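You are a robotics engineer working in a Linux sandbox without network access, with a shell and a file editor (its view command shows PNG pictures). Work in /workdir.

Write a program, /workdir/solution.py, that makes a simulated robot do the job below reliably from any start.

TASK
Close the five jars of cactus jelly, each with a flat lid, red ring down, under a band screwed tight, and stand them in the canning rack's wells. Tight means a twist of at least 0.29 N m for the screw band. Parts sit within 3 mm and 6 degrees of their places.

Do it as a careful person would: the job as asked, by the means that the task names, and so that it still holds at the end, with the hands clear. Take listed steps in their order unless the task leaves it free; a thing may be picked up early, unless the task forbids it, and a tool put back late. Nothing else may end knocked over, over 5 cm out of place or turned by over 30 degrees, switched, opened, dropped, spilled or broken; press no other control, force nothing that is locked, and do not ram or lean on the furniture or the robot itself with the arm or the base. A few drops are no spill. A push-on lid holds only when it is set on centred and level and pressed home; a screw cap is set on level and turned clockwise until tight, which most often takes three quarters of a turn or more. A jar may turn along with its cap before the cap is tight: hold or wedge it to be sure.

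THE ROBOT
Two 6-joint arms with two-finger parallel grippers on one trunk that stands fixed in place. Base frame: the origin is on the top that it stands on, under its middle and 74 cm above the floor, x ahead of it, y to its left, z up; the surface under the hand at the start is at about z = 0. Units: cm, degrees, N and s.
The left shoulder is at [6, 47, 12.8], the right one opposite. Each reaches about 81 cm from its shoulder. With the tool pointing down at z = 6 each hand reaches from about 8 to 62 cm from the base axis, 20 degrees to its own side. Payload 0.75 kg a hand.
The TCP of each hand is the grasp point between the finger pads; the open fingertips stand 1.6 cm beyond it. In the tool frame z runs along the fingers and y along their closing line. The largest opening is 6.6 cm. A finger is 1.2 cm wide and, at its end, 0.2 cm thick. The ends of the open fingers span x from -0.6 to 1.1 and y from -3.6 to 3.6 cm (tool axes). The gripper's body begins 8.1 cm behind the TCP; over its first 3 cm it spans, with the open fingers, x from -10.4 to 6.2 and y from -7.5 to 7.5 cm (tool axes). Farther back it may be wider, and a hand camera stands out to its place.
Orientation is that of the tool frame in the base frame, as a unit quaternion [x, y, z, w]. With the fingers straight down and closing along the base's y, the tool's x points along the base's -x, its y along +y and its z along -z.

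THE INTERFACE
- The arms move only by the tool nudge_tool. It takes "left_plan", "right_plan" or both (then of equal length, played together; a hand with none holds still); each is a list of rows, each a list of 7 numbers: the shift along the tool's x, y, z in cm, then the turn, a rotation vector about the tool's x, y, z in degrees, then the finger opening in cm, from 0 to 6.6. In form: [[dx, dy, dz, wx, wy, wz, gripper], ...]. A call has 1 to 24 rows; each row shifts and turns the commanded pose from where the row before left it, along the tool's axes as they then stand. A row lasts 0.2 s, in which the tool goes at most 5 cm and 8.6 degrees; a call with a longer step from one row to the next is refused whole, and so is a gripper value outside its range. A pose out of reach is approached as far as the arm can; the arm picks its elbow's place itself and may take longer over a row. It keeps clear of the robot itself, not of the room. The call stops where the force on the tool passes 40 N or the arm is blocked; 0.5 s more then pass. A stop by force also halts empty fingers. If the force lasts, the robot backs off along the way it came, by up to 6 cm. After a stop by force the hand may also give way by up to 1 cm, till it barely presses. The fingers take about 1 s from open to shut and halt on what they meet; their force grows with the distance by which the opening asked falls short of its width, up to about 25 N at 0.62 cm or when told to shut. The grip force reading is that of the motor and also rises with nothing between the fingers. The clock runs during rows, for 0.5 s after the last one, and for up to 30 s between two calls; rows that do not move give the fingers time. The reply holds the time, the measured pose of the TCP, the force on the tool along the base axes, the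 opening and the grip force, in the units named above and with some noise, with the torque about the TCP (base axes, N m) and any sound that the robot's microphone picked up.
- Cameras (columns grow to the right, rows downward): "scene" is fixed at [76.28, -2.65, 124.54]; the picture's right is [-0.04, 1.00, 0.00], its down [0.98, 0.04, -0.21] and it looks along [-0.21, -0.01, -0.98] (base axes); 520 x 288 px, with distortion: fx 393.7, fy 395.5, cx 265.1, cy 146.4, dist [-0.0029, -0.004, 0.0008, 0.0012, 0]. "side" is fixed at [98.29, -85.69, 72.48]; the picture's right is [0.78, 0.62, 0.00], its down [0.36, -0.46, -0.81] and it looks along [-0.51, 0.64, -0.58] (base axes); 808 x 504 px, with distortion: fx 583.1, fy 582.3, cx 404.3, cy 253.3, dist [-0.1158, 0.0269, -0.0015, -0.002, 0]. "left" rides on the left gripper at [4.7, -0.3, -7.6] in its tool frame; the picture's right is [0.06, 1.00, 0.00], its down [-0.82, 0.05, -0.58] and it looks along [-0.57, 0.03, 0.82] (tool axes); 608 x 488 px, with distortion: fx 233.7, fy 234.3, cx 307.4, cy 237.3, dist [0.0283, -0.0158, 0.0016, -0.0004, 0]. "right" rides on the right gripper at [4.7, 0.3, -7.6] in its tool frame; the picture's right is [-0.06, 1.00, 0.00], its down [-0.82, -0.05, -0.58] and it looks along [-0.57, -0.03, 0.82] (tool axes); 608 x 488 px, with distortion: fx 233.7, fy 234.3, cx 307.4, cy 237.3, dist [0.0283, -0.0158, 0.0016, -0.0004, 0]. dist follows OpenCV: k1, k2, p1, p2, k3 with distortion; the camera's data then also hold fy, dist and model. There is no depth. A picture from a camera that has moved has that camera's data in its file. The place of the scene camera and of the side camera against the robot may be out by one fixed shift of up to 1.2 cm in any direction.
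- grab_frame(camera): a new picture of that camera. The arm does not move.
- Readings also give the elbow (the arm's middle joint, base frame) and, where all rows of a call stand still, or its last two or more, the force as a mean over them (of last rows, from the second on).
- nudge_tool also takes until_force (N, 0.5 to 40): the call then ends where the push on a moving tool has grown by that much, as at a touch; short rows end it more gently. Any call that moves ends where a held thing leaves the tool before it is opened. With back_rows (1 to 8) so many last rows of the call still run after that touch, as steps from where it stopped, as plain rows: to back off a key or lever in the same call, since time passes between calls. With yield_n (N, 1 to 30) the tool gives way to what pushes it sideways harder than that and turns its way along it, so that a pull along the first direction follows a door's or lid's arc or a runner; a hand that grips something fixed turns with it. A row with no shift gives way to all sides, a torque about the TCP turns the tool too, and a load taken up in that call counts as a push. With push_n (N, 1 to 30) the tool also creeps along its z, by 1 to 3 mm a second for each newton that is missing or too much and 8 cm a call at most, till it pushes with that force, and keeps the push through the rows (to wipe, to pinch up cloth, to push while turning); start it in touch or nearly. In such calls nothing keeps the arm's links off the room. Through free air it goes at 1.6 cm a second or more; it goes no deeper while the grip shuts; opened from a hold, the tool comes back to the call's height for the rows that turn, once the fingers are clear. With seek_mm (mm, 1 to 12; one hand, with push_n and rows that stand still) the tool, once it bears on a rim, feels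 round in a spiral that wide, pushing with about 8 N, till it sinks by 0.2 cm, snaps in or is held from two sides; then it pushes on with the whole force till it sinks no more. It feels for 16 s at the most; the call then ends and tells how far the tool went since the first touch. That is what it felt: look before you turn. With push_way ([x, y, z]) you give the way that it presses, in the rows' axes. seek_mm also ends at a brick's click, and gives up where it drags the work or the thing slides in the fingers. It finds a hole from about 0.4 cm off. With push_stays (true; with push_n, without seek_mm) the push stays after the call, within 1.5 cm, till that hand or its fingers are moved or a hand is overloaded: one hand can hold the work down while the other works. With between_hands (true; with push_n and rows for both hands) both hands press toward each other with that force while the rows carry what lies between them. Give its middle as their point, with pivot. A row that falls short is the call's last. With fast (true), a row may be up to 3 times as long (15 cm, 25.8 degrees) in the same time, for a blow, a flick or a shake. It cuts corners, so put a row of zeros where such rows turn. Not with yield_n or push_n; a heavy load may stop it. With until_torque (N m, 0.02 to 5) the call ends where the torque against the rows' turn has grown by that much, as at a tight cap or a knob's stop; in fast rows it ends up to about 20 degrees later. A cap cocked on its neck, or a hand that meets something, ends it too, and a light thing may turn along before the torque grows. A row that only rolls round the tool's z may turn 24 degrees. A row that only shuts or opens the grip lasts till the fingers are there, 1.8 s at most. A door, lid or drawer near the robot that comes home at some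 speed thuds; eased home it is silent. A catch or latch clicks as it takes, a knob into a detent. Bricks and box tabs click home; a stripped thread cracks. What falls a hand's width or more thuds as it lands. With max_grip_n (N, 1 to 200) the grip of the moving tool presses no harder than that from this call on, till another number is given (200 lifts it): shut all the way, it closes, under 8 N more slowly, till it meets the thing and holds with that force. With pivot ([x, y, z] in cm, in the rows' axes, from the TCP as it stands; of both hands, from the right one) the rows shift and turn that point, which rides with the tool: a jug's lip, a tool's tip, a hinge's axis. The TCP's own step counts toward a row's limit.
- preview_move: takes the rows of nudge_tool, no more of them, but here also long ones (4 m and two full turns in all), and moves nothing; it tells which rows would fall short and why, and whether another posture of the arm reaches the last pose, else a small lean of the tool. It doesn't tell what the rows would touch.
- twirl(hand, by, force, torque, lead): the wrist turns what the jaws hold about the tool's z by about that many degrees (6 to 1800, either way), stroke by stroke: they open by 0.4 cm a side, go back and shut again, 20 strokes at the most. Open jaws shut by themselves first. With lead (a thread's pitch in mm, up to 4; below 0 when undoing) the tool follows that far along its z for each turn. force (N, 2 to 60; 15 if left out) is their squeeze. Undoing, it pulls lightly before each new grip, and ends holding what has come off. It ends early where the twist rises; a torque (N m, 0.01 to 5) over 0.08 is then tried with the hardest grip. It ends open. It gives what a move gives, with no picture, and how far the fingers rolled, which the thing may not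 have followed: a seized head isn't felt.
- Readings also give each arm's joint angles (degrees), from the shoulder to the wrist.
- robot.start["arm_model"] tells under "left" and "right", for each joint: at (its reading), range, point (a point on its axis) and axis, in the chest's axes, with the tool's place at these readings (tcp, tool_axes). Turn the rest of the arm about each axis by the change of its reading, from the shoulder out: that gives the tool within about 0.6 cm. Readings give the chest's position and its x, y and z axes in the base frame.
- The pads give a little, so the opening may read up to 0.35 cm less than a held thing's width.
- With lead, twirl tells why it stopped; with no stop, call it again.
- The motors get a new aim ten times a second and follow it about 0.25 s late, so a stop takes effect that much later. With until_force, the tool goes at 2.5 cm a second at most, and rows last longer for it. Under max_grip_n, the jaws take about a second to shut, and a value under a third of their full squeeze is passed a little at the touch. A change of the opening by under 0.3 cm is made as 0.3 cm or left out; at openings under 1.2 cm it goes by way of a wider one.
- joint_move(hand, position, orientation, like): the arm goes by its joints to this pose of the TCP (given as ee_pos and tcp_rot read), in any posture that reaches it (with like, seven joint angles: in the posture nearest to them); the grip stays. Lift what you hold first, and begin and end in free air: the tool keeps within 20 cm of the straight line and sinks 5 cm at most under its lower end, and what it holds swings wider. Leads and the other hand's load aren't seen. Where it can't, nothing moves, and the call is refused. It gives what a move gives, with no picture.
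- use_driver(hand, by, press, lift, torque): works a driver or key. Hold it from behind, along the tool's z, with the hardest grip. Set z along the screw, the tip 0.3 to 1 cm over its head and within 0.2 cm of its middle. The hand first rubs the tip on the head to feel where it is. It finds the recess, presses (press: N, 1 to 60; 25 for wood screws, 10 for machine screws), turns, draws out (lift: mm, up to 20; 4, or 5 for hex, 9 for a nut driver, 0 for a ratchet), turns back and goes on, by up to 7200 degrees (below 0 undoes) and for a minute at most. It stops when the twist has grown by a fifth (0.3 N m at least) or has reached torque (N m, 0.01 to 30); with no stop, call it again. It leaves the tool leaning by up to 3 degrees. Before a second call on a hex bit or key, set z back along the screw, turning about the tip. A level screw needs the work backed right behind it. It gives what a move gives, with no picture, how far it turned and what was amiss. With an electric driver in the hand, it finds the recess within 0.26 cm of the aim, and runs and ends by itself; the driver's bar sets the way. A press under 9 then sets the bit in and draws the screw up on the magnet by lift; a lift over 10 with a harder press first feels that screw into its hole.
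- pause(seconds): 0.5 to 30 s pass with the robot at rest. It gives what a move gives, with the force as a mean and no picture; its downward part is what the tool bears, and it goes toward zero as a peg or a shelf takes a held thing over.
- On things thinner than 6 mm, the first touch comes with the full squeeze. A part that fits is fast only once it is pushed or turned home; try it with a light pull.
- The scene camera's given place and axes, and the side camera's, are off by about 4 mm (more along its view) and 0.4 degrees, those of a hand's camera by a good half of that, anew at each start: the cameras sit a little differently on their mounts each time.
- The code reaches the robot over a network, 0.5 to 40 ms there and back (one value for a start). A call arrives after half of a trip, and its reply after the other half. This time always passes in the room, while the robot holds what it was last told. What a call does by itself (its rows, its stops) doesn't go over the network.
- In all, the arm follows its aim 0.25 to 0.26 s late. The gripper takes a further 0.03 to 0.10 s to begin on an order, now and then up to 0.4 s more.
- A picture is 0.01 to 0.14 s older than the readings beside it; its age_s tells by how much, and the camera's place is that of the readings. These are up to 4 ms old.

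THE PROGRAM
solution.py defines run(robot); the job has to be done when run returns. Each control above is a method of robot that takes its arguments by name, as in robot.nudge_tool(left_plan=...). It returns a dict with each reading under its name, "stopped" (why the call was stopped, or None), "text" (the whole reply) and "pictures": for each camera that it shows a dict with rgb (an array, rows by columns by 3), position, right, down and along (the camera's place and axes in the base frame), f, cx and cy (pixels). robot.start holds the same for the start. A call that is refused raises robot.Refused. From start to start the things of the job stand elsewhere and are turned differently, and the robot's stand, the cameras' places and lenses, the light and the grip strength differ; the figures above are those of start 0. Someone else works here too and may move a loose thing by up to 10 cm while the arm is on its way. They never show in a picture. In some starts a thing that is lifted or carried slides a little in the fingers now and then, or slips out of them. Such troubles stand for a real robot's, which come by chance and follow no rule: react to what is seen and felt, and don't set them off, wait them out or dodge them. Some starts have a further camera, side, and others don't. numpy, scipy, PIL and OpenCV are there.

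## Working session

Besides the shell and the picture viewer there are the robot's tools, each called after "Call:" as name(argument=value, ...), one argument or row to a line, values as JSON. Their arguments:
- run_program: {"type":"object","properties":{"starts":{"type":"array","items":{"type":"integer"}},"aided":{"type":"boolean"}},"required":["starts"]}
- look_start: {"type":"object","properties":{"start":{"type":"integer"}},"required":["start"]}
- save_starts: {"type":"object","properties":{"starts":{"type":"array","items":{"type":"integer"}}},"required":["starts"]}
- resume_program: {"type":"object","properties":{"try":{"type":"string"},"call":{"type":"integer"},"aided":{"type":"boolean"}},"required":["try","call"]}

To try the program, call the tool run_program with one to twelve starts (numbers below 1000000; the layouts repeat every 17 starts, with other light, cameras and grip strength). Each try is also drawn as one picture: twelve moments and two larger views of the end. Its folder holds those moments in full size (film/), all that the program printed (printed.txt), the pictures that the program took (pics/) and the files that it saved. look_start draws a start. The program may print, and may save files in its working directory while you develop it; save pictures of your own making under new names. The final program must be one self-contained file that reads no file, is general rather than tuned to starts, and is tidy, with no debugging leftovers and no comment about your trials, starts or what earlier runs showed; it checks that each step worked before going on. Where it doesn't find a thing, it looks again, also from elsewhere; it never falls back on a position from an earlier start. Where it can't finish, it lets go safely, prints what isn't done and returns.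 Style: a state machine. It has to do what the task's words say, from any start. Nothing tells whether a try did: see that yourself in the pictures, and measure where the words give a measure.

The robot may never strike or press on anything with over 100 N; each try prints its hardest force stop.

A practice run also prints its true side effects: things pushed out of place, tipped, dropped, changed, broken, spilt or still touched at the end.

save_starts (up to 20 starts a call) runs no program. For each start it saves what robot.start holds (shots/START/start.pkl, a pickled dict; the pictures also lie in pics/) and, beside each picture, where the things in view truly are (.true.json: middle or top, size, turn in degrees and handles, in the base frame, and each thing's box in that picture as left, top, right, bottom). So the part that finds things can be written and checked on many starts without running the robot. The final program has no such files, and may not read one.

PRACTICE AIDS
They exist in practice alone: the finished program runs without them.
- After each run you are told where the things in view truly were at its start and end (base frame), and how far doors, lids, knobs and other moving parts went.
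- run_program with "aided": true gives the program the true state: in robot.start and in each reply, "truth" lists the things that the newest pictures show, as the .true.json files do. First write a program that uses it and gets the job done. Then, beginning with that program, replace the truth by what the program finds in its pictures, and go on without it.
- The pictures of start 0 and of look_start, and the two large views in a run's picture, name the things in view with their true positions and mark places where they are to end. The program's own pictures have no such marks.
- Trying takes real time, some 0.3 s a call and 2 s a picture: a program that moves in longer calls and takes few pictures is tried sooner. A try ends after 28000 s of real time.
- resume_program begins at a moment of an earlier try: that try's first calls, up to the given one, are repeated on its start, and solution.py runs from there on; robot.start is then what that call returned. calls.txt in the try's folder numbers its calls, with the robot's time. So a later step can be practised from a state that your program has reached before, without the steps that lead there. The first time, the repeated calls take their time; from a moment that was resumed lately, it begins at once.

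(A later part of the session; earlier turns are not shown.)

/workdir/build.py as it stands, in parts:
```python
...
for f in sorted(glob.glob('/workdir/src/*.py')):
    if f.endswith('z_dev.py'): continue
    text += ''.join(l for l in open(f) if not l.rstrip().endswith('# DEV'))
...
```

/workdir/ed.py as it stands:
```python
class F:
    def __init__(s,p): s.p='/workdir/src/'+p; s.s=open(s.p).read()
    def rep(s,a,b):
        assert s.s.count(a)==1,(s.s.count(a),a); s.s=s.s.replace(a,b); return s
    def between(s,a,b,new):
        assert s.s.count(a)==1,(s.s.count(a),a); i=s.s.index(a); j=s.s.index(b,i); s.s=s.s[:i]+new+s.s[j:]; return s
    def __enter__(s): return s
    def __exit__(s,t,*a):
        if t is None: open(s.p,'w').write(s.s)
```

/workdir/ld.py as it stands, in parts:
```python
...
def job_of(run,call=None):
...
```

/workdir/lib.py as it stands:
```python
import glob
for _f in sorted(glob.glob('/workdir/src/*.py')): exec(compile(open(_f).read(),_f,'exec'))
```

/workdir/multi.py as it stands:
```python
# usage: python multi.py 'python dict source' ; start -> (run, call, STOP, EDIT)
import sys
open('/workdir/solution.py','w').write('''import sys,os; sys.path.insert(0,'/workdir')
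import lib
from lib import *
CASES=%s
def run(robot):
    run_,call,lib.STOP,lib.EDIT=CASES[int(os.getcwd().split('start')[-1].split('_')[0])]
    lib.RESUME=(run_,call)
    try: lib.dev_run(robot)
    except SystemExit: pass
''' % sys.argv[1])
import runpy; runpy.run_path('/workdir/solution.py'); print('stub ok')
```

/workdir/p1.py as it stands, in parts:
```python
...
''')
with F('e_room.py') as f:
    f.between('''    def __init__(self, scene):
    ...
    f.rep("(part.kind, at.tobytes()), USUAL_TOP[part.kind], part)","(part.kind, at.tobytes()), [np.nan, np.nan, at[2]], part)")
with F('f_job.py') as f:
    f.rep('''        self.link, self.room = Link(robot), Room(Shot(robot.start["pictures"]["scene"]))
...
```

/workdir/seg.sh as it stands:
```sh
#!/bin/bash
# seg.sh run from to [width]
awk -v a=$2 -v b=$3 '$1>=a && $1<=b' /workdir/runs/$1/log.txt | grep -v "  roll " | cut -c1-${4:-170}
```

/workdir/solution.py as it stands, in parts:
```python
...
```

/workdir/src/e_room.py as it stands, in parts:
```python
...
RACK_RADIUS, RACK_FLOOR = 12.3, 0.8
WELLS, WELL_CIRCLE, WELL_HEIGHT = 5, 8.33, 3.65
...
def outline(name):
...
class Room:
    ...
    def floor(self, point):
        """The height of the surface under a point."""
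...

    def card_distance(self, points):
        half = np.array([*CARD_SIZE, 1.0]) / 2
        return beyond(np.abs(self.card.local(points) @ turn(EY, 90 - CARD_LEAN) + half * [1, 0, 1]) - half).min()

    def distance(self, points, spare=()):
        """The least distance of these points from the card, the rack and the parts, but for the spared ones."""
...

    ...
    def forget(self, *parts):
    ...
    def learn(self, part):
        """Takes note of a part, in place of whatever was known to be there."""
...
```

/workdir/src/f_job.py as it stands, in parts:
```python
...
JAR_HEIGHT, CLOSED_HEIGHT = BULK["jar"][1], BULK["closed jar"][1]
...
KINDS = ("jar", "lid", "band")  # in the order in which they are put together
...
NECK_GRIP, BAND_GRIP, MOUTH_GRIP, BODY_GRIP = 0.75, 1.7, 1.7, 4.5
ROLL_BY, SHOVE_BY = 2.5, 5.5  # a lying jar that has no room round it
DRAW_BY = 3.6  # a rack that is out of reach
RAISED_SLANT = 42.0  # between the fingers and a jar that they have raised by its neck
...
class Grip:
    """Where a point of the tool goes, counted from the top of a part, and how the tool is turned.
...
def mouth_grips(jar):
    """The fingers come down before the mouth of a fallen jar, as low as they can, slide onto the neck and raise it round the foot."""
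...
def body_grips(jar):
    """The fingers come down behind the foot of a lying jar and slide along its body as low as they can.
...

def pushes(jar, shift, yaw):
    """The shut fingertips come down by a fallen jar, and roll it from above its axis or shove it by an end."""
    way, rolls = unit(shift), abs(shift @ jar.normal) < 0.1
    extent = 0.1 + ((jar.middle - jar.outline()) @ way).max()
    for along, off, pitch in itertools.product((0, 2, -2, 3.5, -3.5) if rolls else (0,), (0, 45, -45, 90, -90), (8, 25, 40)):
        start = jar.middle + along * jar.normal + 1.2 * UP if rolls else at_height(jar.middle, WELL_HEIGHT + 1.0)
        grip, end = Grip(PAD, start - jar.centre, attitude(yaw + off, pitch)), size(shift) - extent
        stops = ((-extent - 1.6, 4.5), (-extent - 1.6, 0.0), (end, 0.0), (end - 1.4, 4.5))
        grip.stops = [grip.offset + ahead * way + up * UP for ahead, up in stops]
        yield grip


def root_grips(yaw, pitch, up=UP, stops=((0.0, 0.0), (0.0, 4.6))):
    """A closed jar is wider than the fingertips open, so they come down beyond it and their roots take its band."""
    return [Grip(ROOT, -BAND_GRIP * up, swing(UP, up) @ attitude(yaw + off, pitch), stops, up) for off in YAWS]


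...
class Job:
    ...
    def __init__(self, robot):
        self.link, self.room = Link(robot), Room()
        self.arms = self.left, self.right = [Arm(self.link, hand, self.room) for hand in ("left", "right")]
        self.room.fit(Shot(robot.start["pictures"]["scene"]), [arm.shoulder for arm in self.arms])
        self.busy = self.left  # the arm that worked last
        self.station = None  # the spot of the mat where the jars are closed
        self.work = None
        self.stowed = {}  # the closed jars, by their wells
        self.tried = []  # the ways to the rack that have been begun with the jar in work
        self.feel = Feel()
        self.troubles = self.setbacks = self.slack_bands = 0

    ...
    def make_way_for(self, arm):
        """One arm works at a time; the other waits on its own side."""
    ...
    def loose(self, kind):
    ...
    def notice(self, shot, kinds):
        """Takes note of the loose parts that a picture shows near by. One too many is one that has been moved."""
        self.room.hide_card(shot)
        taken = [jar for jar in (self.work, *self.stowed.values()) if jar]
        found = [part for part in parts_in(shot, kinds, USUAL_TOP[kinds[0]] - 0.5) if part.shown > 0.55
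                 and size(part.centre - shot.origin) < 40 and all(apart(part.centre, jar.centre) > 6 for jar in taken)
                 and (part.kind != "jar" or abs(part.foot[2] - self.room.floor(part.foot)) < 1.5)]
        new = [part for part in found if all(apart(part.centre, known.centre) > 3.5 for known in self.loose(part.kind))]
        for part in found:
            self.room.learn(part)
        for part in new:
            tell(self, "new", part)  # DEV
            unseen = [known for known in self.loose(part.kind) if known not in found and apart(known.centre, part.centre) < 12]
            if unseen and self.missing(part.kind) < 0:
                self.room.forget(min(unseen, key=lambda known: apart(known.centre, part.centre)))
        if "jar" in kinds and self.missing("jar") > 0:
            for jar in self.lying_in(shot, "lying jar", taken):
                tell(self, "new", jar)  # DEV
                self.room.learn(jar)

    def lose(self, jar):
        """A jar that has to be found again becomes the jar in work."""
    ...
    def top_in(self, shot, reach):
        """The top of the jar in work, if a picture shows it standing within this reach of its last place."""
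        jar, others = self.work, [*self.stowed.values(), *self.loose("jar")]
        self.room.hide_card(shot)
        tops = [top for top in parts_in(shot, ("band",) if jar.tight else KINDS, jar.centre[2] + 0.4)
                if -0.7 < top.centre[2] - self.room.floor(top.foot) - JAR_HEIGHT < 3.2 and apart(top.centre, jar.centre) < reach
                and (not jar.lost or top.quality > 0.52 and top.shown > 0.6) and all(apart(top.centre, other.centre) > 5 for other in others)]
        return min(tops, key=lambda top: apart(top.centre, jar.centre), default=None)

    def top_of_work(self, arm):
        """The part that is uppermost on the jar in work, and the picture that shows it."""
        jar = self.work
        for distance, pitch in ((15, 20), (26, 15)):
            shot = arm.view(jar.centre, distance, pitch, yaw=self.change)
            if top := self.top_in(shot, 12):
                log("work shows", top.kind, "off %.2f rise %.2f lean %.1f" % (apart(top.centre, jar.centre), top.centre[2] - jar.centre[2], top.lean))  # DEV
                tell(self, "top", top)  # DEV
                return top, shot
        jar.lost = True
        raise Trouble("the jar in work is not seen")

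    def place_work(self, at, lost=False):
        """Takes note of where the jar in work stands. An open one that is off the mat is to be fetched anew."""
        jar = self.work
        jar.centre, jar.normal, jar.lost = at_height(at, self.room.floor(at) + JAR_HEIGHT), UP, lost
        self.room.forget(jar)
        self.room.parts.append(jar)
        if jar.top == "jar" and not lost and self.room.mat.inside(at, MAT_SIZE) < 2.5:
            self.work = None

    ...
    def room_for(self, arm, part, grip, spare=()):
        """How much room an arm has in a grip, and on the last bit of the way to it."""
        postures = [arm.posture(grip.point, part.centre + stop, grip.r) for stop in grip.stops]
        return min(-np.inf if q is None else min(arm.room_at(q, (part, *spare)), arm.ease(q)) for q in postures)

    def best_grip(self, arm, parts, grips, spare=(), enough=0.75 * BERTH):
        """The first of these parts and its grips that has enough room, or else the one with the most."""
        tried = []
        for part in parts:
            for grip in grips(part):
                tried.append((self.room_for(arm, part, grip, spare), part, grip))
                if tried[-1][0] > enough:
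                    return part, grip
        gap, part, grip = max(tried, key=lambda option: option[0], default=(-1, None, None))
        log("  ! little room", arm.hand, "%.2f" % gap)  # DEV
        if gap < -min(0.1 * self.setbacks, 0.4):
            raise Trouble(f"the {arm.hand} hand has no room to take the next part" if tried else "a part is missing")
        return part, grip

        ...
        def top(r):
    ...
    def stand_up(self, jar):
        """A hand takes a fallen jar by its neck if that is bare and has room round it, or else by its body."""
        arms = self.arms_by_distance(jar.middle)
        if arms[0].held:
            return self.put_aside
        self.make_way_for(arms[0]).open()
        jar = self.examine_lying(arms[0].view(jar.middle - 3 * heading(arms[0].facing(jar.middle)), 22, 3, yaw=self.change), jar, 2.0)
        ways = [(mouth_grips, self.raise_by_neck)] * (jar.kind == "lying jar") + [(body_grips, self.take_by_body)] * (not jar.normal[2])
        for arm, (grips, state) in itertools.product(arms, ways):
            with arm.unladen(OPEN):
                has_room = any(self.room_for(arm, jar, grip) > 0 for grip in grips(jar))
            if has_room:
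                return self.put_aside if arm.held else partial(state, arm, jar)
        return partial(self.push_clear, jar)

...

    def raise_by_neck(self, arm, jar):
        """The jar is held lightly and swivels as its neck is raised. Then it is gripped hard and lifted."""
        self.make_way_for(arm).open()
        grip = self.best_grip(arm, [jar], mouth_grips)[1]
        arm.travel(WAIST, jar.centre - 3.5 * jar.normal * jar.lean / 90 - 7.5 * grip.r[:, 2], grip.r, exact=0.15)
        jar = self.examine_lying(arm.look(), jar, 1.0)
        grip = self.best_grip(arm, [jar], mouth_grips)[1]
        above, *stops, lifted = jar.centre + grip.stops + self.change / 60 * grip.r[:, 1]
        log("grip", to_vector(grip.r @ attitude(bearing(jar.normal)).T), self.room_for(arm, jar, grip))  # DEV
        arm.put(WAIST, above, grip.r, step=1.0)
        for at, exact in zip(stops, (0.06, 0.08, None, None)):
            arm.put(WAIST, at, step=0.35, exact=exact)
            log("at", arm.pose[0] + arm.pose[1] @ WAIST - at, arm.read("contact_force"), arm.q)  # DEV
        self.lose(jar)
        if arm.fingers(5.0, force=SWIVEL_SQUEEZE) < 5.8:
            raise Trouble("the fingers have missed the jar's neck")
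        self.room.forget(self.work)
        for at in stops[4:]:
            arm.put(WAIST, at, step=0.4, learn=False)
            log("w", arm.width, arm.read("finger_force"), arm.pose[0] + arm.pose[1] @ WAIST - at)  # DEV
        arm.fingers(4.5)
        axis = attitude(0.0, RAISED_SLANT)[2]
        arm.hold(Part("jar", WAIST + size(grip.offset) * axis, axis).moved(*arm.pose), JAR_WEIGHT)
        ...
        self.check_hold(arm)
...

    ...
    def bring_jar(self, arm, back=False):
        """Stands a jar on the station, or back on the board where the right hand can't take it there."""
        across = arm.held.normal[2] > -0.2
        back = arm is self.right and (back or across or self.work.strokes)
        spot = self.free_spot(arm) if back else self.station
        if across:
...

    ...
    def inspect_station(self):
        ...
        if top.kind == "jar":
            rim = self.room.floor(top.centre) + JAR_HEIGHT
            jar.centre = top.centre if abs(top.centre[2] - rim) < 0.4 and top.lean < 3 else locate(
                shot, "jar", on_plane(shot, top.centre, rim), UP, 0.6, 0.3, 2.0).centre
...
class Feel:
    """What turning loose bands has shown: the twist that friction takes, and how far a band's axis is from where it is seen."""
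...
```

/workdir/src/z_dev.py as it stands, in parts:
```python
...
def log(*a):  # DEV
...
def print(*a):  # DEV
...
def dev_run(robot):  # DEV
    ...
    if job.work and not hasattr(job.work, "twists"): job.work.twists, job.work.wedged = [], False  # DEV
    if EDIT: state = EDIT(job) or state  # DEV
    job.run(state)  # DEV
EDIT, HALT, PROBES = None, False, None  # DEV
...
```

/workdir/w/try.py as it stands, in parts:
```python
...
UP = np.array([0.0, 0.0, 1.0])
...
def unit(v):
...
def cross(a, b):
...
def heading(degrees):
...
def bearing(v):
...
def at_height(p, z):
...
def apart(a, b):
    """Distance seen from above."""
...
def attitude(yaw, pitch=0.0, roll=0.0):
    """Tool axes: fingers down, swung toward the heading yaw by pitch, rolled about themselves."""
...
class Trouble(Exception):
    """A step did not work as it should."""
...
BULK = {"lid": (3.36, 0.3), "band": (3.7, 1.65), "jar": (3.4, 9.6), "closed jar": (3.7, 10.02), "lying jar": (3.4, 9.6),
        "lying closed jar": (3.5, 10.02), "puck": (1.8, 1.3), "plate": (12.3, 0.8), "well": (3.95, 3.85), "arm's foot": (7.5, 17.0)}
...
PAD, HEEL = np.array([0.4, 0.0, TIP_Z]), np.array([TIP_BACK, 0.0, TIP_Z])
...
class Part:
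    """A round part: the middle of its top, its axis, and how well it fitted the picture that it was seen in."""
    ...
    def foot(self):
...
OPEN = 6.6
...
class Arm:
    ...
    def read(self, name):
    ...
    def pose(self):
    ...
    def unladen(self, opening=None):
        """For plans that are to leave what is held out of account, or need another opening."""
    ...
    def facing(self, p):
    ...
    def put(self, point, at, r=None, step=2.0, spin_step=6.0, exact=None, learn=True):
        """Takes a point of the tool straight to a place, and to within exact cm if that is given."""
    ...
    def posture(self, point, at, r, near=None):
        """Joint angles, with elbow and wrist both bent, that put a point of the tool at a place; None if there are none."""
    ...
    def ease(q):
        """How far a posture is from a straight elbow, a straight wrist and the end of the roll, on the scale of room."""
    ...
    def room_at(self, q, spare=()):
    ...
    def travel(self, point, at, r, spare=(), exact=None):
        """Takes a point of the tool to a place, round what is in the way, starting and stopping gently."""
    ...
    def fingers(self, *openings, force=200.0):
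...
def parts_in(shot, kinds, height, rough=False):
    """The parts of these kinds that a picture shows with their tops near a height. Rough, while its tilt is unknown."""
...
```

```bash
cd /workdir && cat > e202.py <<'EOF'
from ed import F
with F('e_room.py') as f:
    f.rep('''    def card_distance(self, points):''','''    def support(self, top):
        """The height of what a jar with this top stands on: the surface under it, or the rack's rings."""
        perched = apart(top, self.rack.origin) < RACK_RADIUS and top[2] > WELL_HEIGHT + BULK["jar"][1] - 0.8
        return WELL_HEIGHT + 0.2 if perched else self.floor(top)

    def card_distance(self, points):''')
with F('f_job.py') as f:
    f.rep('''ROLL_BY, SHOVE_BY = 2.5, 5.5  # a lying jar that has no room round it
''','''ROLL_BY, SHOVE_BY, MOST_PUSHES = 2.5, 5.5, 10  # a fallen jar that has no room round it
''')
    f.between('def pushes(jar, shift, yaw):','def root_grips(','''class Push:
    """A fallen jar is rolled from the side, turned by a push near one end, or shoved along its axis."""

    def __init__(self, jar, way, along=0.0):
        self.jar, self.way, self.along, self.across = jar, way, along, abs(way @ jar.normal) < 0.1
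        self.length = ROLL_BY if self.across else SHOVE_BY

    def outcome(self, floor):
        """Where the jar is likely to lie afterwards. floor gives the height under a point."""
        jar, (radius, height) = self.jar, BULK[self.jar.kind]
        middle = jar.middle + (0.5 if self.along else 1.0) * self.length * self.way
        axis = unit(heading(bearing(jar.normal)) + 0.09 * self.along * self.way)
        return Part(jar.kind, at_height(middle, floor(middle) + radius) + height / 2 * axis, axis)

    def grips(self, yaw):
        """The shut fingertips come down beside the jar, push, and go up again."""
        jar, extent = self.jar, 0.1 + ((self.jar.middle - self.jar.outline()) @ self.way).max()
        start = jar.middle + self.along * jar.normal + (0.5 if self.along else 1.2) * UP
        start, end = start if self.across else at_height(start, WELL_HEIGHT + 1.0), self.length + 0.8 - extent
        stops = ((-extent - 1.6, 4.5), (-extent - 1.6, 0.0), (end, 0.0), (end - 2.0, 4.5))
        for off, pitch in itertools.product((0, 45, -45, 90, -90), (8, 25, 40)):
            grip = Grip(PAD, start - jar.centre, attitude(yaw + off, pitch))
            grip.stops = [grip.offset + ahead * self.way + up * UP for ahead, up in stops]
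            yield grip


def pushes_on(jar):
    """The ways to push a fallen jar, which is never by an open mouth."""
    axis = heading(bearing(jar.normal))
    across = [Push(jar, side * cross(UP, axis), along) for side, along in itertools.product((1, -1), (0.0, 3.7, -3.7))]
    return [*across, Push(jar, axis)] + [Push(jar, -axis)] * (jar.kind != "lying jar")


''')
    f.rep('''        self.feel = Feel()
''','''        self.pushed_from = []  # how a fallen jar lay before each push
        self.feel = Feel()
''')
    f.rep('abs(part.foot[2] - self.room.floor(part.foot)) < 1.5)]','abs(part.foot[2] - self.room.support(part.centre)) < 1.8)]')
    f.between('        tops = [top for top in parts_in(shot, ("band",) if jar.tight','    def top_of_work(','''        kinds, heights = ("band",) if jar.tight else KINDS, (11.0, 13.6) if jar.lost else (jar.centre[2] + 0.4,)
        for height in heights:
            tops = [top for top in parts_in(shot, kinds, height) if apart(top.centre, jar.centre) < reach
                    and -0.7 < top.centre[2] - self.room.support(top.centre) - JAR_HEIGHT < 2.9
                    and (not jar.lost or top.quality > 0.52 and top.shown > 0.6)
                    and all(apart(top.centre, other.centre) > 5 for other in others)]
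            if tops:
                return min(tops, key=lambda top: apart(top.centre, jar.centre))

''')
    f.rep('at_height(at, self.room.floor(at) + JAR_HEIGHT), UP, lost','at_height(at, (self.room.floor if lost else self.room.support)(at) + JAR_HEIGHT), UP, lost')
    f.between('        postures = [arm.posture(grip.point, part.centre + stop, grip.r) for stop in grip.stops]\n        return min(-np.inf','    def best_grip(','''        least = np.inf
        for stop in grip.stops:
            if (q := arm.posture(grip.point, part.centre + stop, grip.r)) is None:
                return -np.inf
            least = min(least, arm.room_at(q, (part, *spare)), arm.ease(q))
        return least

''')
    f.between('''        ways = [(mouth_grips, self.raise_by_neck)]''','    def raise_by_neck(','''        for arm, (grips, state) in itertools.product(arms, self.ways_to_take(jar)):
            with arm.unladen(OPEN):
                has_room = any(self.room_for(arm, jar, grip) > 0 for grip in grips(jar))
            if has_room:
                return self.put_aside if arm.held else partial(state, arm, jar)
        return partial(self.push_clear, jar)

    def ways_to_take(self, jar):
        """The kinds of grip that suit a fallen jar, each with the state that uses it."""
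        return [(mouth_grips, self.raise_by_neck)] * (jar.kind == "lying jar") + [(body_grips, self.take_by_body)] * (jar.lean > 80)

    def gain_by(self, push):
        """What a push is worth: the room round the jar afterwards and in the grips on it, unless it has lain there before."""
        jar, in_grips = push.outcome(self.room.floor), [-3.0]
        for arm, (grips, _) in itertools.product(self.arms, self.ways_to_take(jar)):
            with arm.unladen(OPEN):
                in_grips += [self.room_for(arm, jar, grip, [push.jar]) for grip in list(grips(jar))[::2]]
        around = self.room.distance(jar.outline(), [push.jar])
        repeats = sum(max(apart(jar.centre, before.centre), apart(jar.foot, before.foot)) < 1.7 for before in self.pushed_from)
        return min(around, 0.3) + 0.05 * min(around, 5.0) + 0.6 * min(max(in_grips), 1.5) - repeats

    def push_clear(self, jar):
        """A fallen jar that leaves the fingers no room is pushed to where there is more."""
        options = []
        for push in pushes_on(jar):
            gain = self.gain_by(push)
            for arm in self.arms:
                with arm.unladen(0.0):
                    for grip in push.grips(arm.facing(jar.middle)):
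                        beside = arm.room_at(arm.posture(PAD, jar.centre + grip.stops[1], grip.r))
                        gap = min(self.room_for(arm, jar, grip), beside + 0.4, 1.0)
                        options.append((gap > 0, gain + 0.3 * gap, arm, grip, push))
            log("push", push.way, push.along, "gain %.2f" % gain, max((option[:2] for option in options if option[4] is push)))  # DEV
        has_room, _, arm, grip, push = max(options, key=lambda option: option[:2])
        if not has_room or len(self.pushed_from) >= MOST_PUSHES:
            self.lose(jar)
            raise Trouble("no hand has room at the fallen jar")
        if arm.held:
            return self.put_aside
        self.make_way_for(arm).fingers(0.0)
        above, *sweep = jar.centre + grip.stops
        arm.travel(PAD, above, grip.r, exact=0.2)
        self.pushed_from.append(jar)
        self.lose(jar)
        for at, step in zip(sweep, (0.6, 0.15, 0.6)):
            arm.put(PAD, at, step=step, learn=step > 0.2)
            log("pushed", arm.hand, arm.pose[0] + arm.pose[1] @ PAD - at, arm.read("contact_force"))  # DEV
        self.lose(push.outcome(self.room.floor))
        return self.find_work

''')
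    f.rep('''        across = arm.held.normal[2] > -0.2
''','''        across, self.pushed_from = arm.held.normal[2] > -0.2, []
''')
    f.rep('''            rim = self.room.floor(top.centre) + JAR_HEIGHT
''','''            rim = self.room.floor(top.centre) + JAR_HEIGHT
''')
with F('z_dev.py') as f:
    f.rep('''    if EDIT: state''','''    job.__dict__.setdefault("pushed_from", [])  # DEV
    if EDIT: state''')
EOF
python e202.py && python build.py w/try.py && cat > t105.py <<'EOF'
from ld import *
import lib,time
lib.log=lambda *a: print(*a)
class Stop(Exception): pass
def mw(arm): print('arm',arm.hand); raise Stop
def go(job,jar):
    job.pushed_from=[]; job.make_way_for=mw; t=time.time()
    for arm in job.arms:
        with arm.unladen(OPEN):
            print(arm.hand,max(job.room_for(arm,jar,g) for g in mouth_grips(jar)),max(job.room_for(arm,jar,g) for g in body_grips(jar)))
    try: print(job.push_clear(jar))
    except Stop: pass
    print('time',time.time()-t)
job=job_of('095_start231',1015); job.room.forget(job.work)
n=unit(np.array([0.04,-0.87,0.49])); go(job,job.room.learn(Part('lying closed jar',np.array([44.6,3.7,5.25])+5.01*n,n)))
job=job_of('099_start226',173); go(job,job.loose('lying jar')[0])
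job=job_of('097_start226',127); go(job,job.loose('lying jar')[0])
EOF
python t105.py
```

```text
2509 lines; longest 175
left 1.6792944390693523 2.310736023698581
right -inf -inf
push [ 1.    0.05 -0.  ] 0.0 gain -0.04 (True, np.float64(0.25764324533821864))
push [ 1.    0.05 -0.  ] 3.7 gain -0.28 (True, np.float64(0.021427417212826205))
push [ 1.    0.05 -0.  ] -3.7 gain -0.44 (True, -0.14106515094091293)
push [-1.   -0.05  0.  ] 0.0 gain 0.70 (True, 0.9985487241747979)
push [-1.   -0.05  0.  ] 3.7 gain 0.26 (True, 0.5627524747027335)
push [-1.   -0.05  0.  ] -3.7 gain 0.62 (True, 0.9202572819789789)
push [ 0.05 -1.    0.  ] 0.0 gain -3.72 (True, -3.4163825791394373)
push [-0.05  1.   -0.  ] 0.0 gain 1.38 (True, 1.524908010845794)
arm left
time 6.677633762359619
left -0.30000000000000004 -1.349374533265304
right -0.2859825510986416 -1.6506947260279925
push [-0.79 -0.62  0.  ] 0.0 gain 0.15 (True, np.float64(0.45274717970219214))
push [-0.79 -0.62  0.  ] 3.7 gain 0.54 (True, np.float64(0.8385425120856669))
push [-0.79 -0.62  0.  ] -3.7 gain 0.58 (True, np.float64(0.8776573404702253))
push [ 0.79  0.62 -0.  ] 0.0 gain 0.12 (True, 0.4223910244442451)
push [ 0.79  0.62 -0.  ] 3.7 gain 0.72 (True, np.float64(1.0234354746518963))
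push [ 0.79  0.62 -0.  ] -3.7 gain 0.73 (True, np.float64(1.0324479233491013))
push [-0.62  0.79  0.  ] 0.0 gain 0.16 (True, np.float64(0.4621591902997205))
arm left
time 15.34793472290039
left -2.4744774870991484 -1.9777443752236001
right -2.4071246506375483 -2.1064513082821263
push [-0.79 -0.61  0.  ] 0.0 gain -3.99 (True, -3.6884004170404983)
push [-0.79 -0.61  0.  ] 3.7 gain -3.75 (True, -3.4535406810497666)
push [-0.79 -0.61  0.  ] -3.7 gain -3.91 (True, -3.6143971097998713)
push [ 0.79  0.61 -0.  ] 0.0 gain 0.09 (True, 0.18445129678150834)
push [ 0.79  0.61 -0.  ] 3.7 gain -0.24 (False, -0.8833767294357799)
push [ 0.79  0.61 -0.  ] -3.7 gain -2.59 (True, -2.3014648254636327)
push [-0.61  0.79  0.  ] 0.0 gain -3.98 (True, -3.6822374539574447)
arm right
time 16.661291360855103
```

```bash
cd /workdir && python multi.py '{236:("098_start236",174,lambda j,n: n=="take_band" and j.work is not None or n=="inspect_station" and len(j.loose("lying jar"))==0 or j.troubles>6,lambda j: j.room.forget(*[l for l in j.loose("jar") if l.centre[1]<-30])),
226:("097_start226",170,lambda j,n: n=="take_band" and j.work is not None or j.troubles>9,None),
231:("095_start231",1015,lambda j,n: len(j.stowed)==4 or j.troubles>8,None)}'; ls runs/097_start226/state_170.pkl runs/098_start236/state_174.pkl runs/095_start231/state_1015.pkl; python - <<'EOF'
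from ld import *
j=job_of('098_start236',174); print([(p.kind,p.centre) for p in j.room.parts], j.troubles)
EOF
```

```text
stub ok
runs/095_start231/state_1015.pkl
runs/097_start226/state_170.pkl
runs/098_start236/state_174.pkl
[('band', array([37.84, 25.39,  2.65])), ('band', array([37.58, 38.32,  2.7 ])), ('band', array([41.73, 49.43,  2.64])), ('band', array([30.73, 50.83,  2.64])), ('jar', array([ 56.56, -48.5 ,  10.6 ])), ('jar', array([ 31.77, -34.68,  10.52])), ('lying jar', array([ 33.13, -63.28,   3.4 ])), ('lying jar', array([ 45.01, -63.15,   3.4 ])), ('band', array([48.51, 39.29,  2.65])), ('puck', array([49.09, 20.79,  2.38])), ('lid', array([46.48, 29.68,  1.3 ])), ('jar', array([48.36, -6.51, 10.4 ]))] 2
```

```bash
cd /workdir && python multi.py '{236:("098_start236",174,lambda j,n: n=="inspect_station" or j.troubles>6,None),
226:("097_start226",170,lambda j,n: n=="take_band" and j.work is not None or j.troubles>9,None),
231:("095_start231",1015,lambda j,n: len(j.stowed)==4 or j.troubles>8,None)}'
```

```text
stub ok
```

Call:
resume_program(
  try="097_start226",
  call=170,
  aided=true,
)

```text
start 226: the program ran to its end; ended at 540 s after 87 calls; force stops 0; side effects: none; picture: runs/100_start226/film.png
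truly, at the start (base frame, cm): canning rack middle [48.9, -11.1, 1.9], turned 87.0 degrees; jelly jar middle [49.4, -53.8, 5.8], turned -8.0 degrees; flat lid middle [64.0, 13.1, 2.4], turned 92.0 degrees; jelly jar middle [60.7, -30.5, 5.8], turned 121.0 degrees; flat lid middle [63.6, 23.5, 2.4], turned 92.0 degrees; jelly jar middle [60.8, -51.4, 5.8], turned 140.0 degrees; flat lid middle [63.3, 33.9, 2.4], turned 92.0 degrees; jelly jar middle [39.4, -52.1, 5.8], turned -86.0 degrees; flat lid middle [63.0, 44.3, 2.4], turned 92.0 degrees; jelly jar middle [42.0, -37.1, 5.8], turned 132.0 degrees; flat lid middle [52.8, 17.9, 2.4], turned 92.0 degrees; screw band middle [39.4, 10.7, 1.8], turned -171.0 degrees; screw band middle [35.4, 22.6, 1.7], turned -179.0 degrees; screw band middle [41.3, 33.2, 1.8], turned 92.0 degrees; screw band middle [36.4, 45.8, 1.6], turned -128.0 degrees; screw band middle [52.9, 37.8, 1.8], turned 75.0 degrees
truly, at the end (base frame, cm): canning rack middle [50.9, -13.0, 1.9], turned 81.0 degrees; jelly jar middle [49.4, -53.8, 5.8], turned -8.0 degrees; flat lid middle [39.0, 11.4, 10.6], turned 96.0 degrees; jelly jar middle [39.0, 11.4, 5.8], turned -36.0 degrees; flat lid middle [64.1, 23.5, 2.4], turned 93.0 degrees; jelly jar middle [60.8, -51.4, 5.8], turned 140.0 degrees; flat lid middle [63.6, 33.9, 2.4], turned 93.0 degrees; jelly jar middle [39.4, -52.1, 5.8], turned -86.0 degrees; flat lid middle [63.1, 44.2, 2.4], turned 93.0 degrees; jelly jar middle [42.0, -37.1, 5.8], turned 132.0 degrees; flat lid middle [45.7, 42.9, 1.2], turned 140.0 degrees; screw band middle [48.6, 26.1, 1.8], turned -148.0 degrees; screw band middle [35.7, 22.3, 1.6], turned -180.0 degrees; screw band middle [41.6, 32.8, 1.8], turned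 93.0 degrees; screw band middle [36.5, 45.5, 1.6], turned -128.0 degrees; screw band middle [53.2, 37.6, 1.8], turned 75.0 degrees
```

Call:
resume_program(
  try="098_start236",
  call=174,
  aided=true,
)

```text
start 236: the program ran to its end; ended at 338 s after 40 calls; force stops 0; side effects: none; picture: runs/101_start236/film.png
truly, at the start (base frame, cm): canning rack middle [47.9, -4.5, 1.9], turned 91.0 degrees; jelly jar middle [31.8, -34.9, 5.8], turned 115.0 degrees; flat lid middle [60.5, 16.0, 2.4], turned 92.0 degrees; jelly jar middle [47.0, -23.3, 5.8], turned -22.0 degrees; flat lid middle [60.1, 26.4, 2.4], turned 92.0 degrees; jelly jar middle [56.6, -48.6, 5.8], turned -134.0 degrees; flat lid middle [59.6, 36.8, 2.4], turned 92.0 degrees; jelly jar middle [44.9, -58.4, 3.4], turned -177.0 degrees; flat lid middle [59.2, 47.2, 2.4], turned 92.0 degrees; jelly jar middle [33.1, -58.5, 3.4], turned 1.0 degrees; flat lid middle [49.3, 20.7, 2.4], turned 92.0 degrees; screw band middle [38.5, 15.0, 1.8], turned 92.0 degrees; screw band middle [38.1, 25.4, 1.8], turned 92.0 degrees; screw band middle [37.8, 38.3, 1.8], turned 86.0 degrees; screw band middle [30.8, 51.1, 1.4], turned -2.0 degrees; screw band middle [41.9, 49.5, 1.8], turned 66.0 degrees
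truly, at the end (base frame, cm): canning rack middle [47.8, -4.3, 1.9], turned 91.0 degrees; jelly jar middle [31.8, -34.9, 5.8], turned 115.0 degrees; flat lid middle [60.5, 16.0, 2.4], turned 92.0 degrees; jelly jar middle [37.6, 15.0, 5.8], turned -78.0 degrees; flat lid middle [60.1, 26.4, 2.4], turned 92.0 degrees; jelly jar middle [56.6, -48.6, 5.8], turned -134.0 degrees; flat lid middle [59.6, 36.8, 2.4], turned 92.0 degrees; jelly jar middle [44.9, -58.4, 3.4], turned -177.0 degrees; flat lid middle [59.2, 47.2, 2.4], turned 92.0 degrees; jelly jar middle [33.1, -58.5, 3.4], turned 1.0 degrees; flat lid middle [46.7, 29.6, 1.2], turned 93.0 degrees; screw band middle [48.8, 39.2, 1.8], turned 128.0 degrees; screw band middle [38.1, 25.4, 1.8], turned 92.0 degrees; screw band middle [37.8, 38.3, 1.8], turned 86.0 degrees; screw band middle [30.8, 51.1, 1.4], turned -2.0 degrees; screw band middle [41.9, 49.5, 1.8], turned 66.0 degrees
```

Call:
resume_program(
  try="095_start231",
  call=1015,
  aided=true,
)

```text
start 231: the program crashed; ended at 1872 s after 121 calls; force stops 0; side effects: cj jar0 is still touched; picture: runs/102_start231/film.png
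truly, at the start (base frame, cm): canning rack middle [54.2, -10.1, 1.9], turned -92.0 degrees; jelly jar middle [51.4, -40.3, 5.8], turned -9.0 degrees; flat lid middle [62.5, 12.6, 2.4], turned 89.0 degrees; jelly jar middle [66.1, -33.6, 5.8], turned -104.0 degrees; flat lid middle [62.7, 23.0, 2.4], turned 89.0 degrees; jelly jar middle [50.6, -28.2, 5.8], turned -177.0 degrees; flat lid middle [62.8, 33.4, 2.4], turned 89.0 degrees; jelly jar middle [48.5, -52.7, 5.8], turned -41.0 degrees; flat lid middle [63.0, 43.8, 2.4], turned 89.0 degrees; jelly jar middle [39.7, -29.9, 5.8], turned 45.0 degrees; flat lid middle [51.6, 18.0, 2.4], turned 89.0 degrees; screw band middle [40.5, 12.9, 1.8], turned 89.0 degrees; screw band middle [37.3, 22.1, 1.8], turned -100.0 degrees; screw band middle [51.7, 30.5, 1.8], turned 68.0 degrees; screw band middle [37.9, 46.8, 1.7], turned 27.0 degrees; screw band middle [53.0, 42.6, 1.8], turned -62.0 degrees
truly, at the end (base frame, cm): canning rack middle [54.2, -10.1, 1.9], turned -92.0 degrees; jelly jar middle [42.1, 17.9, 20.7], turned 66.0 degrees; flat lid middle [56.6, -18.1, 10.4], turned 7.0 degrees; jelly jar middle [47.4, -14.7, 5.6], turned -129.0 degrees; flat lid middle [47.4, -14.7, 10.4], turned 12.0 degrees; jelly jar middle [62.4, -10.6, 5.6], turned 108.0 degrees; flat lid middle [45.7, 17.1, 17.6], turned 38.0 degrees; jelly jar middle [48.5, -52.7, 5.8], turned -41.0 degrees; flat lid middle [63.0, 43.8, 2.4], turned 89.0 degrees; jelly jar middle [56.6, -18.1, 5.6], turned -15.0 degrees; flat lid middle [62.5, -10.6, 10.4], turned 1.0 degrees; screw band middle [56.6, -18.1, 10.0], turned -64.0 degrees; screw band middle [62.4, -10.6, 10.0], turned 84.0 degrees; screw band middle [47.4, -14.7, 10.0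], turned -115.0 degrees; screw band middle [37.8, 46.9, 1.7], turned 27.0 degrees; screw band middle [45.4, 17.2, 17.9], turned -90.0 degrees
1074 Trouble: the jar in work is not seen
1126 Trouble: the jar in work is not seen
Traceback (most recent call last):
  File "solution.py", line 10, in run
    try: lib.dev_run(robot)
         ~~~~~~~~~~~^^^^^^^
  File "/workdir/src/z_dev.py", line 51, in dev_run
    job.run(state)  # DEV
    ~~~~~~~^^^^^^^
  File "/workdir/src/f_job.py", line 187, in run
    state = state()
  File "/workdir/src/f_job.py", line 619, in find_work
    for fallen in [Part(kind, top.centre, top.normal)] if top else self.lying_in(shot, kind, taken):
                                                                   ~~~~~~~~~~~~~^^^^^^^^^^^^^^^^^^^
  File "/workdir/src/f_job.py", line 251, in lying_in
    return lying_jars_in(shot, kind, self.room.floor)
  File "/workdir/src/d_find.py", line 76, in lying_jars_in
    propped = fallen_jar_at(shot, kind, patch, floor(patch), [(0.05, 7.0), (0.5, 5.2), (1.2, 5.6)])
  File "/workdir/src/d_find.py", line 67, in fallen_jar_at
    return max(ways, key=lambda way: mouth_shows(shot, way) + 0.3 * way.quality)
  File "/workdir/src/d_find.py", line 67, in <lambda>
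    return max(ways, key=lambda way: mouth_shows(shot, way) + 0.3 * way.quality)
                                     ~~~~~~~~~~~^^^^^^^^^^^
  File "/workdir/src/d_find.py", line 35, in mouth_shows
    r, g, b = shot.colours((jar.centre - back * jar.normal + radius * out)[out @ unit(shot.origin - jar.centre) > 0.4]).T
              ~~~~~~~~~~~~^^^^^^^^^^^^^^^^^^^^^^^^^^^^^^^^^^^^^^^^^^^^^^^^^^^^^^^^^^^^^^^^^^^^^^^^^^^^^^^^^^^^^^^^^^^^^
  File "/workdir/src/b_vision.py", line 103, in colours
    return self.pick(self.image, pixels)[self.shows(pixels)]
           ~~~~~~~~~^^^^^^^^^^^^^^^^^^^^
  File "/workdir/src/b_vision.py", line 96, in pick
    return cv2.remap(layer, grid, None, mode).reshape(np.shape(pixels)[:-1] + layer.shape[2:])
           ~~~~~~~~~^^^^^^^^^^^^^^^^^^^^^^^^^
cv2.error: OpenCV(4.12.0) /io/opencv/modules/imgproc/src/imgwarp.cpp:1703: error: (-215:Assertion failed) !_map1.empty() in function 'remap'
```

```bash
cd /workdir && ./seg.sh 102_start231 1000 1280 200
```

```text
1015 == find_work t 1651 real 1625
1017 look left [45.87  5.75  4.  ] None
1017 found lying closed jar [44.76 -0.64  7.83] lean 60.4 q 0.55 1.00 | true [45.1, 3.6, 5.1] d [-0.54  0.29  0.15] tilt 61
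1017 == stand_up t 1655 real 1633
1019 lying lying closed jar [44.75 -0.65  7.72] lean 60.7 q 0.57 1.00 | true [45.1, 3.6, 5.1] d [-0.53  0.3   0.07] tilt 61
1019 == push_clear t 1661 real 1638
1019 push [ 1.    0.04 -0.  ] 0.0 gain -0.04 (True, np.float64(0.25821429754106545))
1019 push [ 1.    0.04 -0.  ] 3.7 gain -0.23 (True, np.float64(0.06672550558121304))
1019 push [ 1.    0.04 -0.  ] -3.7 gain -0.45 (True, -0.1524636981403224)
1019 push [-1.   -0.04  0.  ] 0.0 gain 0.73 (True, 1.0286226591805896)
1019 push [-1.   -0.04  0.  ] 3.7 gain 0.32 (True, 0.6221999703356422)
1019 push [-1.   -0.04  0.  ] -3.7 gain 0.62 (True, 0.9202572819789789)
1019 push [ 0.04 -1.    0.  ] 0.0 gain -3.72 (True, -3.4163825791394373)
1019 push [-0.04  1.   -0.  ] 0.0 gain 1.35 (True, 1.5012749985909077)
1023 pushed left [-0.01  0.03 -0.04] [ 1.2 -1.6  2.5]
1026 pushed left [-2.76 -3.4   2.19] [  2.9 -20.5   6. ]
1027 pushed left [-0.69 -0.15  0.06] [-6.   9.3  0.1]
1027 == find_work t 1690 real 1685
1030 look left [44.36  9.21  4.  ] None
1030 found lying closed jar [38.16 -0.71  3.5 ] lean 90.0 q 0.53 1.00 | true [41.6, 3.6, 3.5] d [-0.65  0.1   0.  ] tilt 88
1030 == stand_up t 1695 real 1692
1033 lying lying closed jar [38.33 -0.59  3.5 ] lean 90.0 q 0.51 1.00 | true [41.6, 3.6, 3.5] d [-0.51  0.24  0.  ] tilt 88
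1033 == take_by_body t 1700 real 1696
1033 grip [-4.   -5.    0.17] -8.481305296987795 1.5013096288643082
1036 lying lying closed jar [38.03 -1.06  3.5 ] lean 90.0 q 0.44 1.00 | true [41.6, 3.6, 3.5] d [-0.74 -0.27  0.  ] tilt 88
1047 foot [ 0.71  0.64 -0.02] 0.6527777777777778 0.9
1047      lying closed jar [38.03 -1.06  3.5 ] lean 90.0 q 0.44 1.00 | true [42.0, 2.4, 3.5] d [-1.14  0.93  0.  ] tilt 88
1051 gripped lying closed jar [38.03 -1.06  3.5 ] lean 90.0 q 0.44 1.00 | true [39.9, 1.0, 3.5] d [0.96 2.33 0.  ] tilt 89
1052 == bring_jar t 1731 real 1734
1052 route 0.0 False 4 0.80
1057 slanted closed jar [44.54  9.78 13.28] lean 39.4 q 0.00 0.00 | true [46.3, 9.4, 14.8] d [-2.26  0.56 -2.16] tilt 39
1060 swivel [-0.27  0.37 -1.07] [ 5.6 -6.8 -8.6] 6.19 7.2
1061 swivel closed jar [38.79 11.57 11.02] lean 0.0 q 0.00 0.00 | true [44.8, 10.0, 11.0] d [-6.01  1.57 -0.81] tilt 43
1062 swivel [-0.25  0.34 -1.1 ] [ 5.6 -9.  -8.2] 6.19 6.7
1063 swivel closed jar [38.79 11.57 11.02] lean 0.0 q 0.00 0.00 | true [43.5, 10.4, 10.7] d [-4.71  1.17 -0.51] tilt 43
1064 swivel [-0.17  0.4  -1.09] [ 5.5 -8.6 -8.2] 6.19 7.3
1065 swivel closed jar [38.79 11.57 11.02] lean 0.0 q 0.00 0.00 | true [42.2, 10.8, 10.2] d [-3.41  0.77 -0.01] tilt 43
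1069 upright closed jar [38.79 11.57 11.02] lean 0.0 q 0.00 0.00 | true [47.6, 9.4, 11.8] d [-8.81  2.17 -1.61] tilt 88
1069 == next_step t 1762 real 1785
1069 == inspect_closed_jar t 1762 real 1785
1074 Trouble: the jar in work is not seen
1074 == regroup t 1771 real 1798
1074 == next_step t 1771 real 1798
1074 == find_work t 1771 real 1798
1076 look left [38.79 11.57  4.  ] None
1080 look left [25.35 13.22  3.4 ] None
1080 found lying closed jar [32.06 13.44  3.5 ] lean 90.0 q 0.61 1.00 | true [27.3, 13.5, 3.5] d [-0.46  0.22  0.  ] tilt 88
1080 == stand_up t 1780 real 1811
1082 lying lying closed jar [32.07 13.52  3.5 ] lean 90.0 q 0.60 1.00 | true [27.3, 13.5, 3.5] d [-0.44  0.27  0.  ] tilt 88
1082 == take_by_body t 1783 real 1813
1082   ! little room left 0.54
1082 grip [12.97  9.96  1.13] -7.950701769545783 0.5389875188805959
1085 lying lying closed jar [32.06 13.62  3.5 ] lean 90.0 q 0.52 1.00 | true [27.3, 13.5, 3.5] d [-0.45  0.31  0.  ] tilt 88
1100 foot [-0.07  0.16  0.16] 0.85 1.0
1100      lying closed jar [32.06 13.62  3.5 ] lean 90.0 q 0.52 1.00 | true [27.4, 13.4, 3.5] d [-0.55  0.41  0.  ] tilt 88
1104 gripped lying closed jar [32.06 13.62  3.5 ] lean 90.0 q 0.52 1.00 | true [28.9, 14.3, 3.6] d [-2.05 -0.49 -0.1 ] tilt 89
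1105 == bring_jar t 1812 real 1850
1105 route 0.0 False 4 1.51
1109 slanted closed jar [42.45  9.76 12.24] lean 26.0 q 0.00 0.00 | true [43.7, 10.2, 12.3] d [-1.6  -0.33 -0.81] tilt 44
1112 swivel [ 0.23 -0.05  0.24] [ 6.5 -6.9 -2.9] 6.26 7.7
1113 swivel closed jar [38.79 11.57 11.02] lean 0.0 q 0.00 0.00 | true [42.7, 10.4, 10.0] d [-3.91  1.17  0.19] tilt 38
1114 swivel [ 0.32 -0.11  0.69] [ 5.8 -6.2  0.6] 6.26 7.6
1115 swivel closed jar [38.79 11.57 11.02] lean 0.0 q 0.00 0.00 | true [41.6, 10.7, 10.3] d [-2.81  0.87 -0.11] tilt 31
1116 swivel [ 0.26 -0.07  0.23] [ 1.6 -0.8  4.4] 6.15 5.1
1117 swivel closed jar [38.79 11.57 11.02] lean 0.0 q 0.00 0.00 | true [39.7, 11.3, 10.6] d [-0.91  0.27 -0.41] tilt 19
1121 upright closed jar [38.79 11.57 11.02] lean 0.0 q 0.00 0.00 | true [47.5, 9.4, 12.4] d [-8.71  2.17 -2.21] tilt 84
1121 == next_step t 1838 real 1903
1121 == inspect_closed_jar t 1838 real 1903
1126 Trouble: the jar in work is not seen
1126 == regroup t 1848 real 1920
1126 == next_step t 1848 real 1920
1126 == find_work t 1848 real 1920
1128 look left [38.79 11.57  4.  ] None
1132 look left [26.85 61.72  3.4 ] None
1134 look left [38.79 11.57  4.  ] None
1136 look left [42. 18.  4.] None
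```

```bash
cd /workdir && ./seg.sh 100_start226 100 280 200 | head -70; sed -n 88,106p src/b_vision.py
```

```text
170 == stand_up t 376 real 302
173 lying lying jar [34.69  6.55  3.4 ] lean 90.0 q 0.65 1.00 | true [37.7, 2.7, 3.4] d [-0.02  0.1  -0.  ] tilt 90
173 == push_clear t 379 real 308
173 push [-0.78 -0.62  0.  ] 0.0 gain 0.15 (True, np.float64(0.45269424142435233))
173 push [-0.78 -0.62  0.  ] 3.7 gain 0.56 (True, np.float64(0.8552404403334419))
173 push [-0.78 -0.62  0.  ] -3.7 gain 0.56 (True, np.float64(0.8600434638567127))
173 push [ 0.78  0.62 -0.  ] 0.0 gain 0.12 (True, 0.42080229108678957)
173 push [ 0.78  0.62 -0.  ] 3.7 gain 0.71 (True, np.float64(1.0093534422669448))
173 push [ 0.78  0.62 -0.  ] -3.7 gain 0.75 (True, np.float64(1.0517339324549424))
173 push [-0.62  0.78  0.  ] 0.0 gain 0.16 (True, np.float64(0.462500988281203))
177 pushed left [-0.07 -0.01 -0.53] [ 1.3 -2.2  3.2]
179 pushed left [-0.55 -0.71  0.53] [  5.8 -13.1   0.6]
180 pushed left [ 0.15 -0.09 -0.15] [-8.6 13.9 -3.1]
180 == find_work t 415 real 358
183 look left [38.66  3.58  4.  ] None
183 found lying jar [34.86  6.25  3.4 ] lean 90.0 q 0.65 1.00 | true [38.9, 3.6, 3.4] d [-0.05 -0.01  0.  ] tilt 90
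183 == next_step t 420 real 364
183 == stand_up t 420 real 364
186 lying lying jar [34.88  6.25  3.4 ] lean 90.0 q 0.67 1.00 | true [38.9, 3.6, 3.4] d [-0.03 -0.02 -0.  ] tilt 90
186 == raise_by_neck t 424 real 369
186   ! little room left 1.05
189 lying lying jar [34.69  6.29  3.4 ] lean 90.0 q 0.47 1.00 | true [38.9, 3.6, 3.4] d [-0.22  0.02 -0.  ] tilt 90
189   ! little room left 1.06
189 grip [ 2.5  -1.66  0.  ] 1.0591848567235218
196 at [ 0.06  0.07 -0.  ] [ 2.6 -5.8  1.8] [  56.92   31.68   78.88   -3.43   70.13 -154.11]
198 at [-0.01  0.06 -0.05] [-1.2  0.8 -1.1] [  56.91   33.7    80.4    -3.31   66.83 -154.43]
199 at [-0.81  0.02 -0.28] [-13.3  15.    2.3] [  56.58   37.51   73.95   -2.7    70.64 -155.07]
200 at [ 0.45 -0.14  0.31] [-2.1  0.  -4.3] [  55.71   36.89   72.87   -3.31   70.12 -155.6 ]
202 w 6.4 6.7 [ 0.03  0.33 -0.41]
203 w 6.4 6.0 [ 0.01  0.11 -0.4 ]
204 w 6.4 5.7 [-0.17 -0.09 -0.26]
207 hold jar q 0.29 0.44 moved [ 0.46 -0.36 -0.2 ] 7.1 w 6.33 31.5 ahead/up [0.15 3.06] True
207 hold jar q 0.35 0.41 moved [ 0.59 -0.16 -1.23] 17.3 w 6.33 31.5 ahead/up [0.15 2.03] True
207 == bring_jar t 462 real 415
207 route 6.2 False 4 0.30
214 hold jar q 0.23 0.72 moved [0.12 0.   1.44] 3.5 w 6.33 31.9 ahead/up [-1.52  4.36] True
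214 hold jar q 0.37 0.57 moved [ 0.93 -0.45 -0.61] 12.8 w 6.33 31.9 ahead/up [-0.6   2.32] True
219   ! 219 ["row 1 (row 1: the arm can't take that pose from this posture; short by 0.0 cm and 3.0 degrees)"]
223 == next_step t 497 real 454
223 == inspect_station t 497 real 454
227 work shows jar off 1.83 rise 0.14 lean 1.4
227 top jar [38.88 11.44 10.74] lean 1.4 q 0.86 1.00 | true [39.0, 11.4, 5.8] d [-0.07 -0.07  0.14] tilt 0
227 == take_lid t 503 real 460
229 examine lid [64.43 13.33  2.62] lean 0.8 q 0.69 1.00 | true [64.6, 13.1, 2.4] d [-0.16  0.23  0.04] tilt 0
235 at [ 0.19 -0.1   0.27] [13.2 -7.8 -2.7]
238 hold lid q 0.40 0.83 moved [-0.03  0.01  0.06] 0.8 w 6.05 8.3 ahead/up [-2.19  1.05] True
238 hold lid q 0.40 0.83 moved [-0.03  0.01  0.07] 0.7 w 6.05 8.3 ahead/up [-2.19  1.05] True
238 hold lid q 0.30 0.62 moved [ 0.2  -0.33  0.87] 14.3 w 6.05 8.3 ahead/up [-1.82  1.86] True
238 hold lid [64.32 13.41  5.49] lean 1.2 q 0.40 0.83 | true [64.5, 13.1, 5.3] d [-0.18  0.31  0.01] tilt 0
238 == set_lid t 516 real 473
241 hold lid q 0.35 0.83 moved [-0.02  0.   -0.01] 0.2 w 6.05 7.1 ahead/up [-2.19  1.08] True
241 hold lid q 0.35 0.83 moved [ 0.   -0.   -0.02] 0.1 w 6.05 7.1 ahead/up [-2.16  1.07] True
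241 hold lid q 0.30 0.65 moved [ 0.62 -0.02  0.71] 15.0 w 6.05 7.1 ahead/up [-1.61  1.81] True
241 hold lid [38.67 11.59 14.82] lean 0.2 q 0.35 0.83 | true [38.9, 11.5, 14.5] d [-0.23  0.09  0.14] tilt 1
241 under it [-0.13  0.07  0.02] q 0.66 0.46
248 above [-0.01  0.02 -0.08]
249 lowered [0.03 0.06 0.02] [ 0.7 -1.4  3.8]
254 == inspect_station t 536 real 494
257 work shows lid off 0.13 rise 0.14 lean 0.4
257 top lid [38.88 11.5  10.88] lean 0.4 q 0.90 1.00 | true [39.0, 11.4, 10.6] d [-0.12  0.1   0.1 ] tilt 0
257 == take_band t 540 real 498

    def depth(self, point):
        return float((point - self.origin) @ self.axes[2])

    @staticmethod
    def pick(layer, pixels, mode=cv2.INTER_LINEAR):
        grid = np.asarray(pixels, np.float32)
        grid = grid if grid.ndim == 3 else grid.reshape(-1, 1, 2)
        return cv2.remap(layer, grid, None, mode).reshape(np.shape(pixels)[:-1] + layer.shape[2:])

    def shows(self, pixels):
        return self.pick(self.clear, pixels, cv2.INTER_NEAREST) > 0

    def colours(self, points):
        pixels = self.project(points)
        return self.pick(self.image, pixels)[self.shows(pixels)]

    def slopes(self, channel, blur):
        """The channel's gradient, along columns and along rows."""
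```

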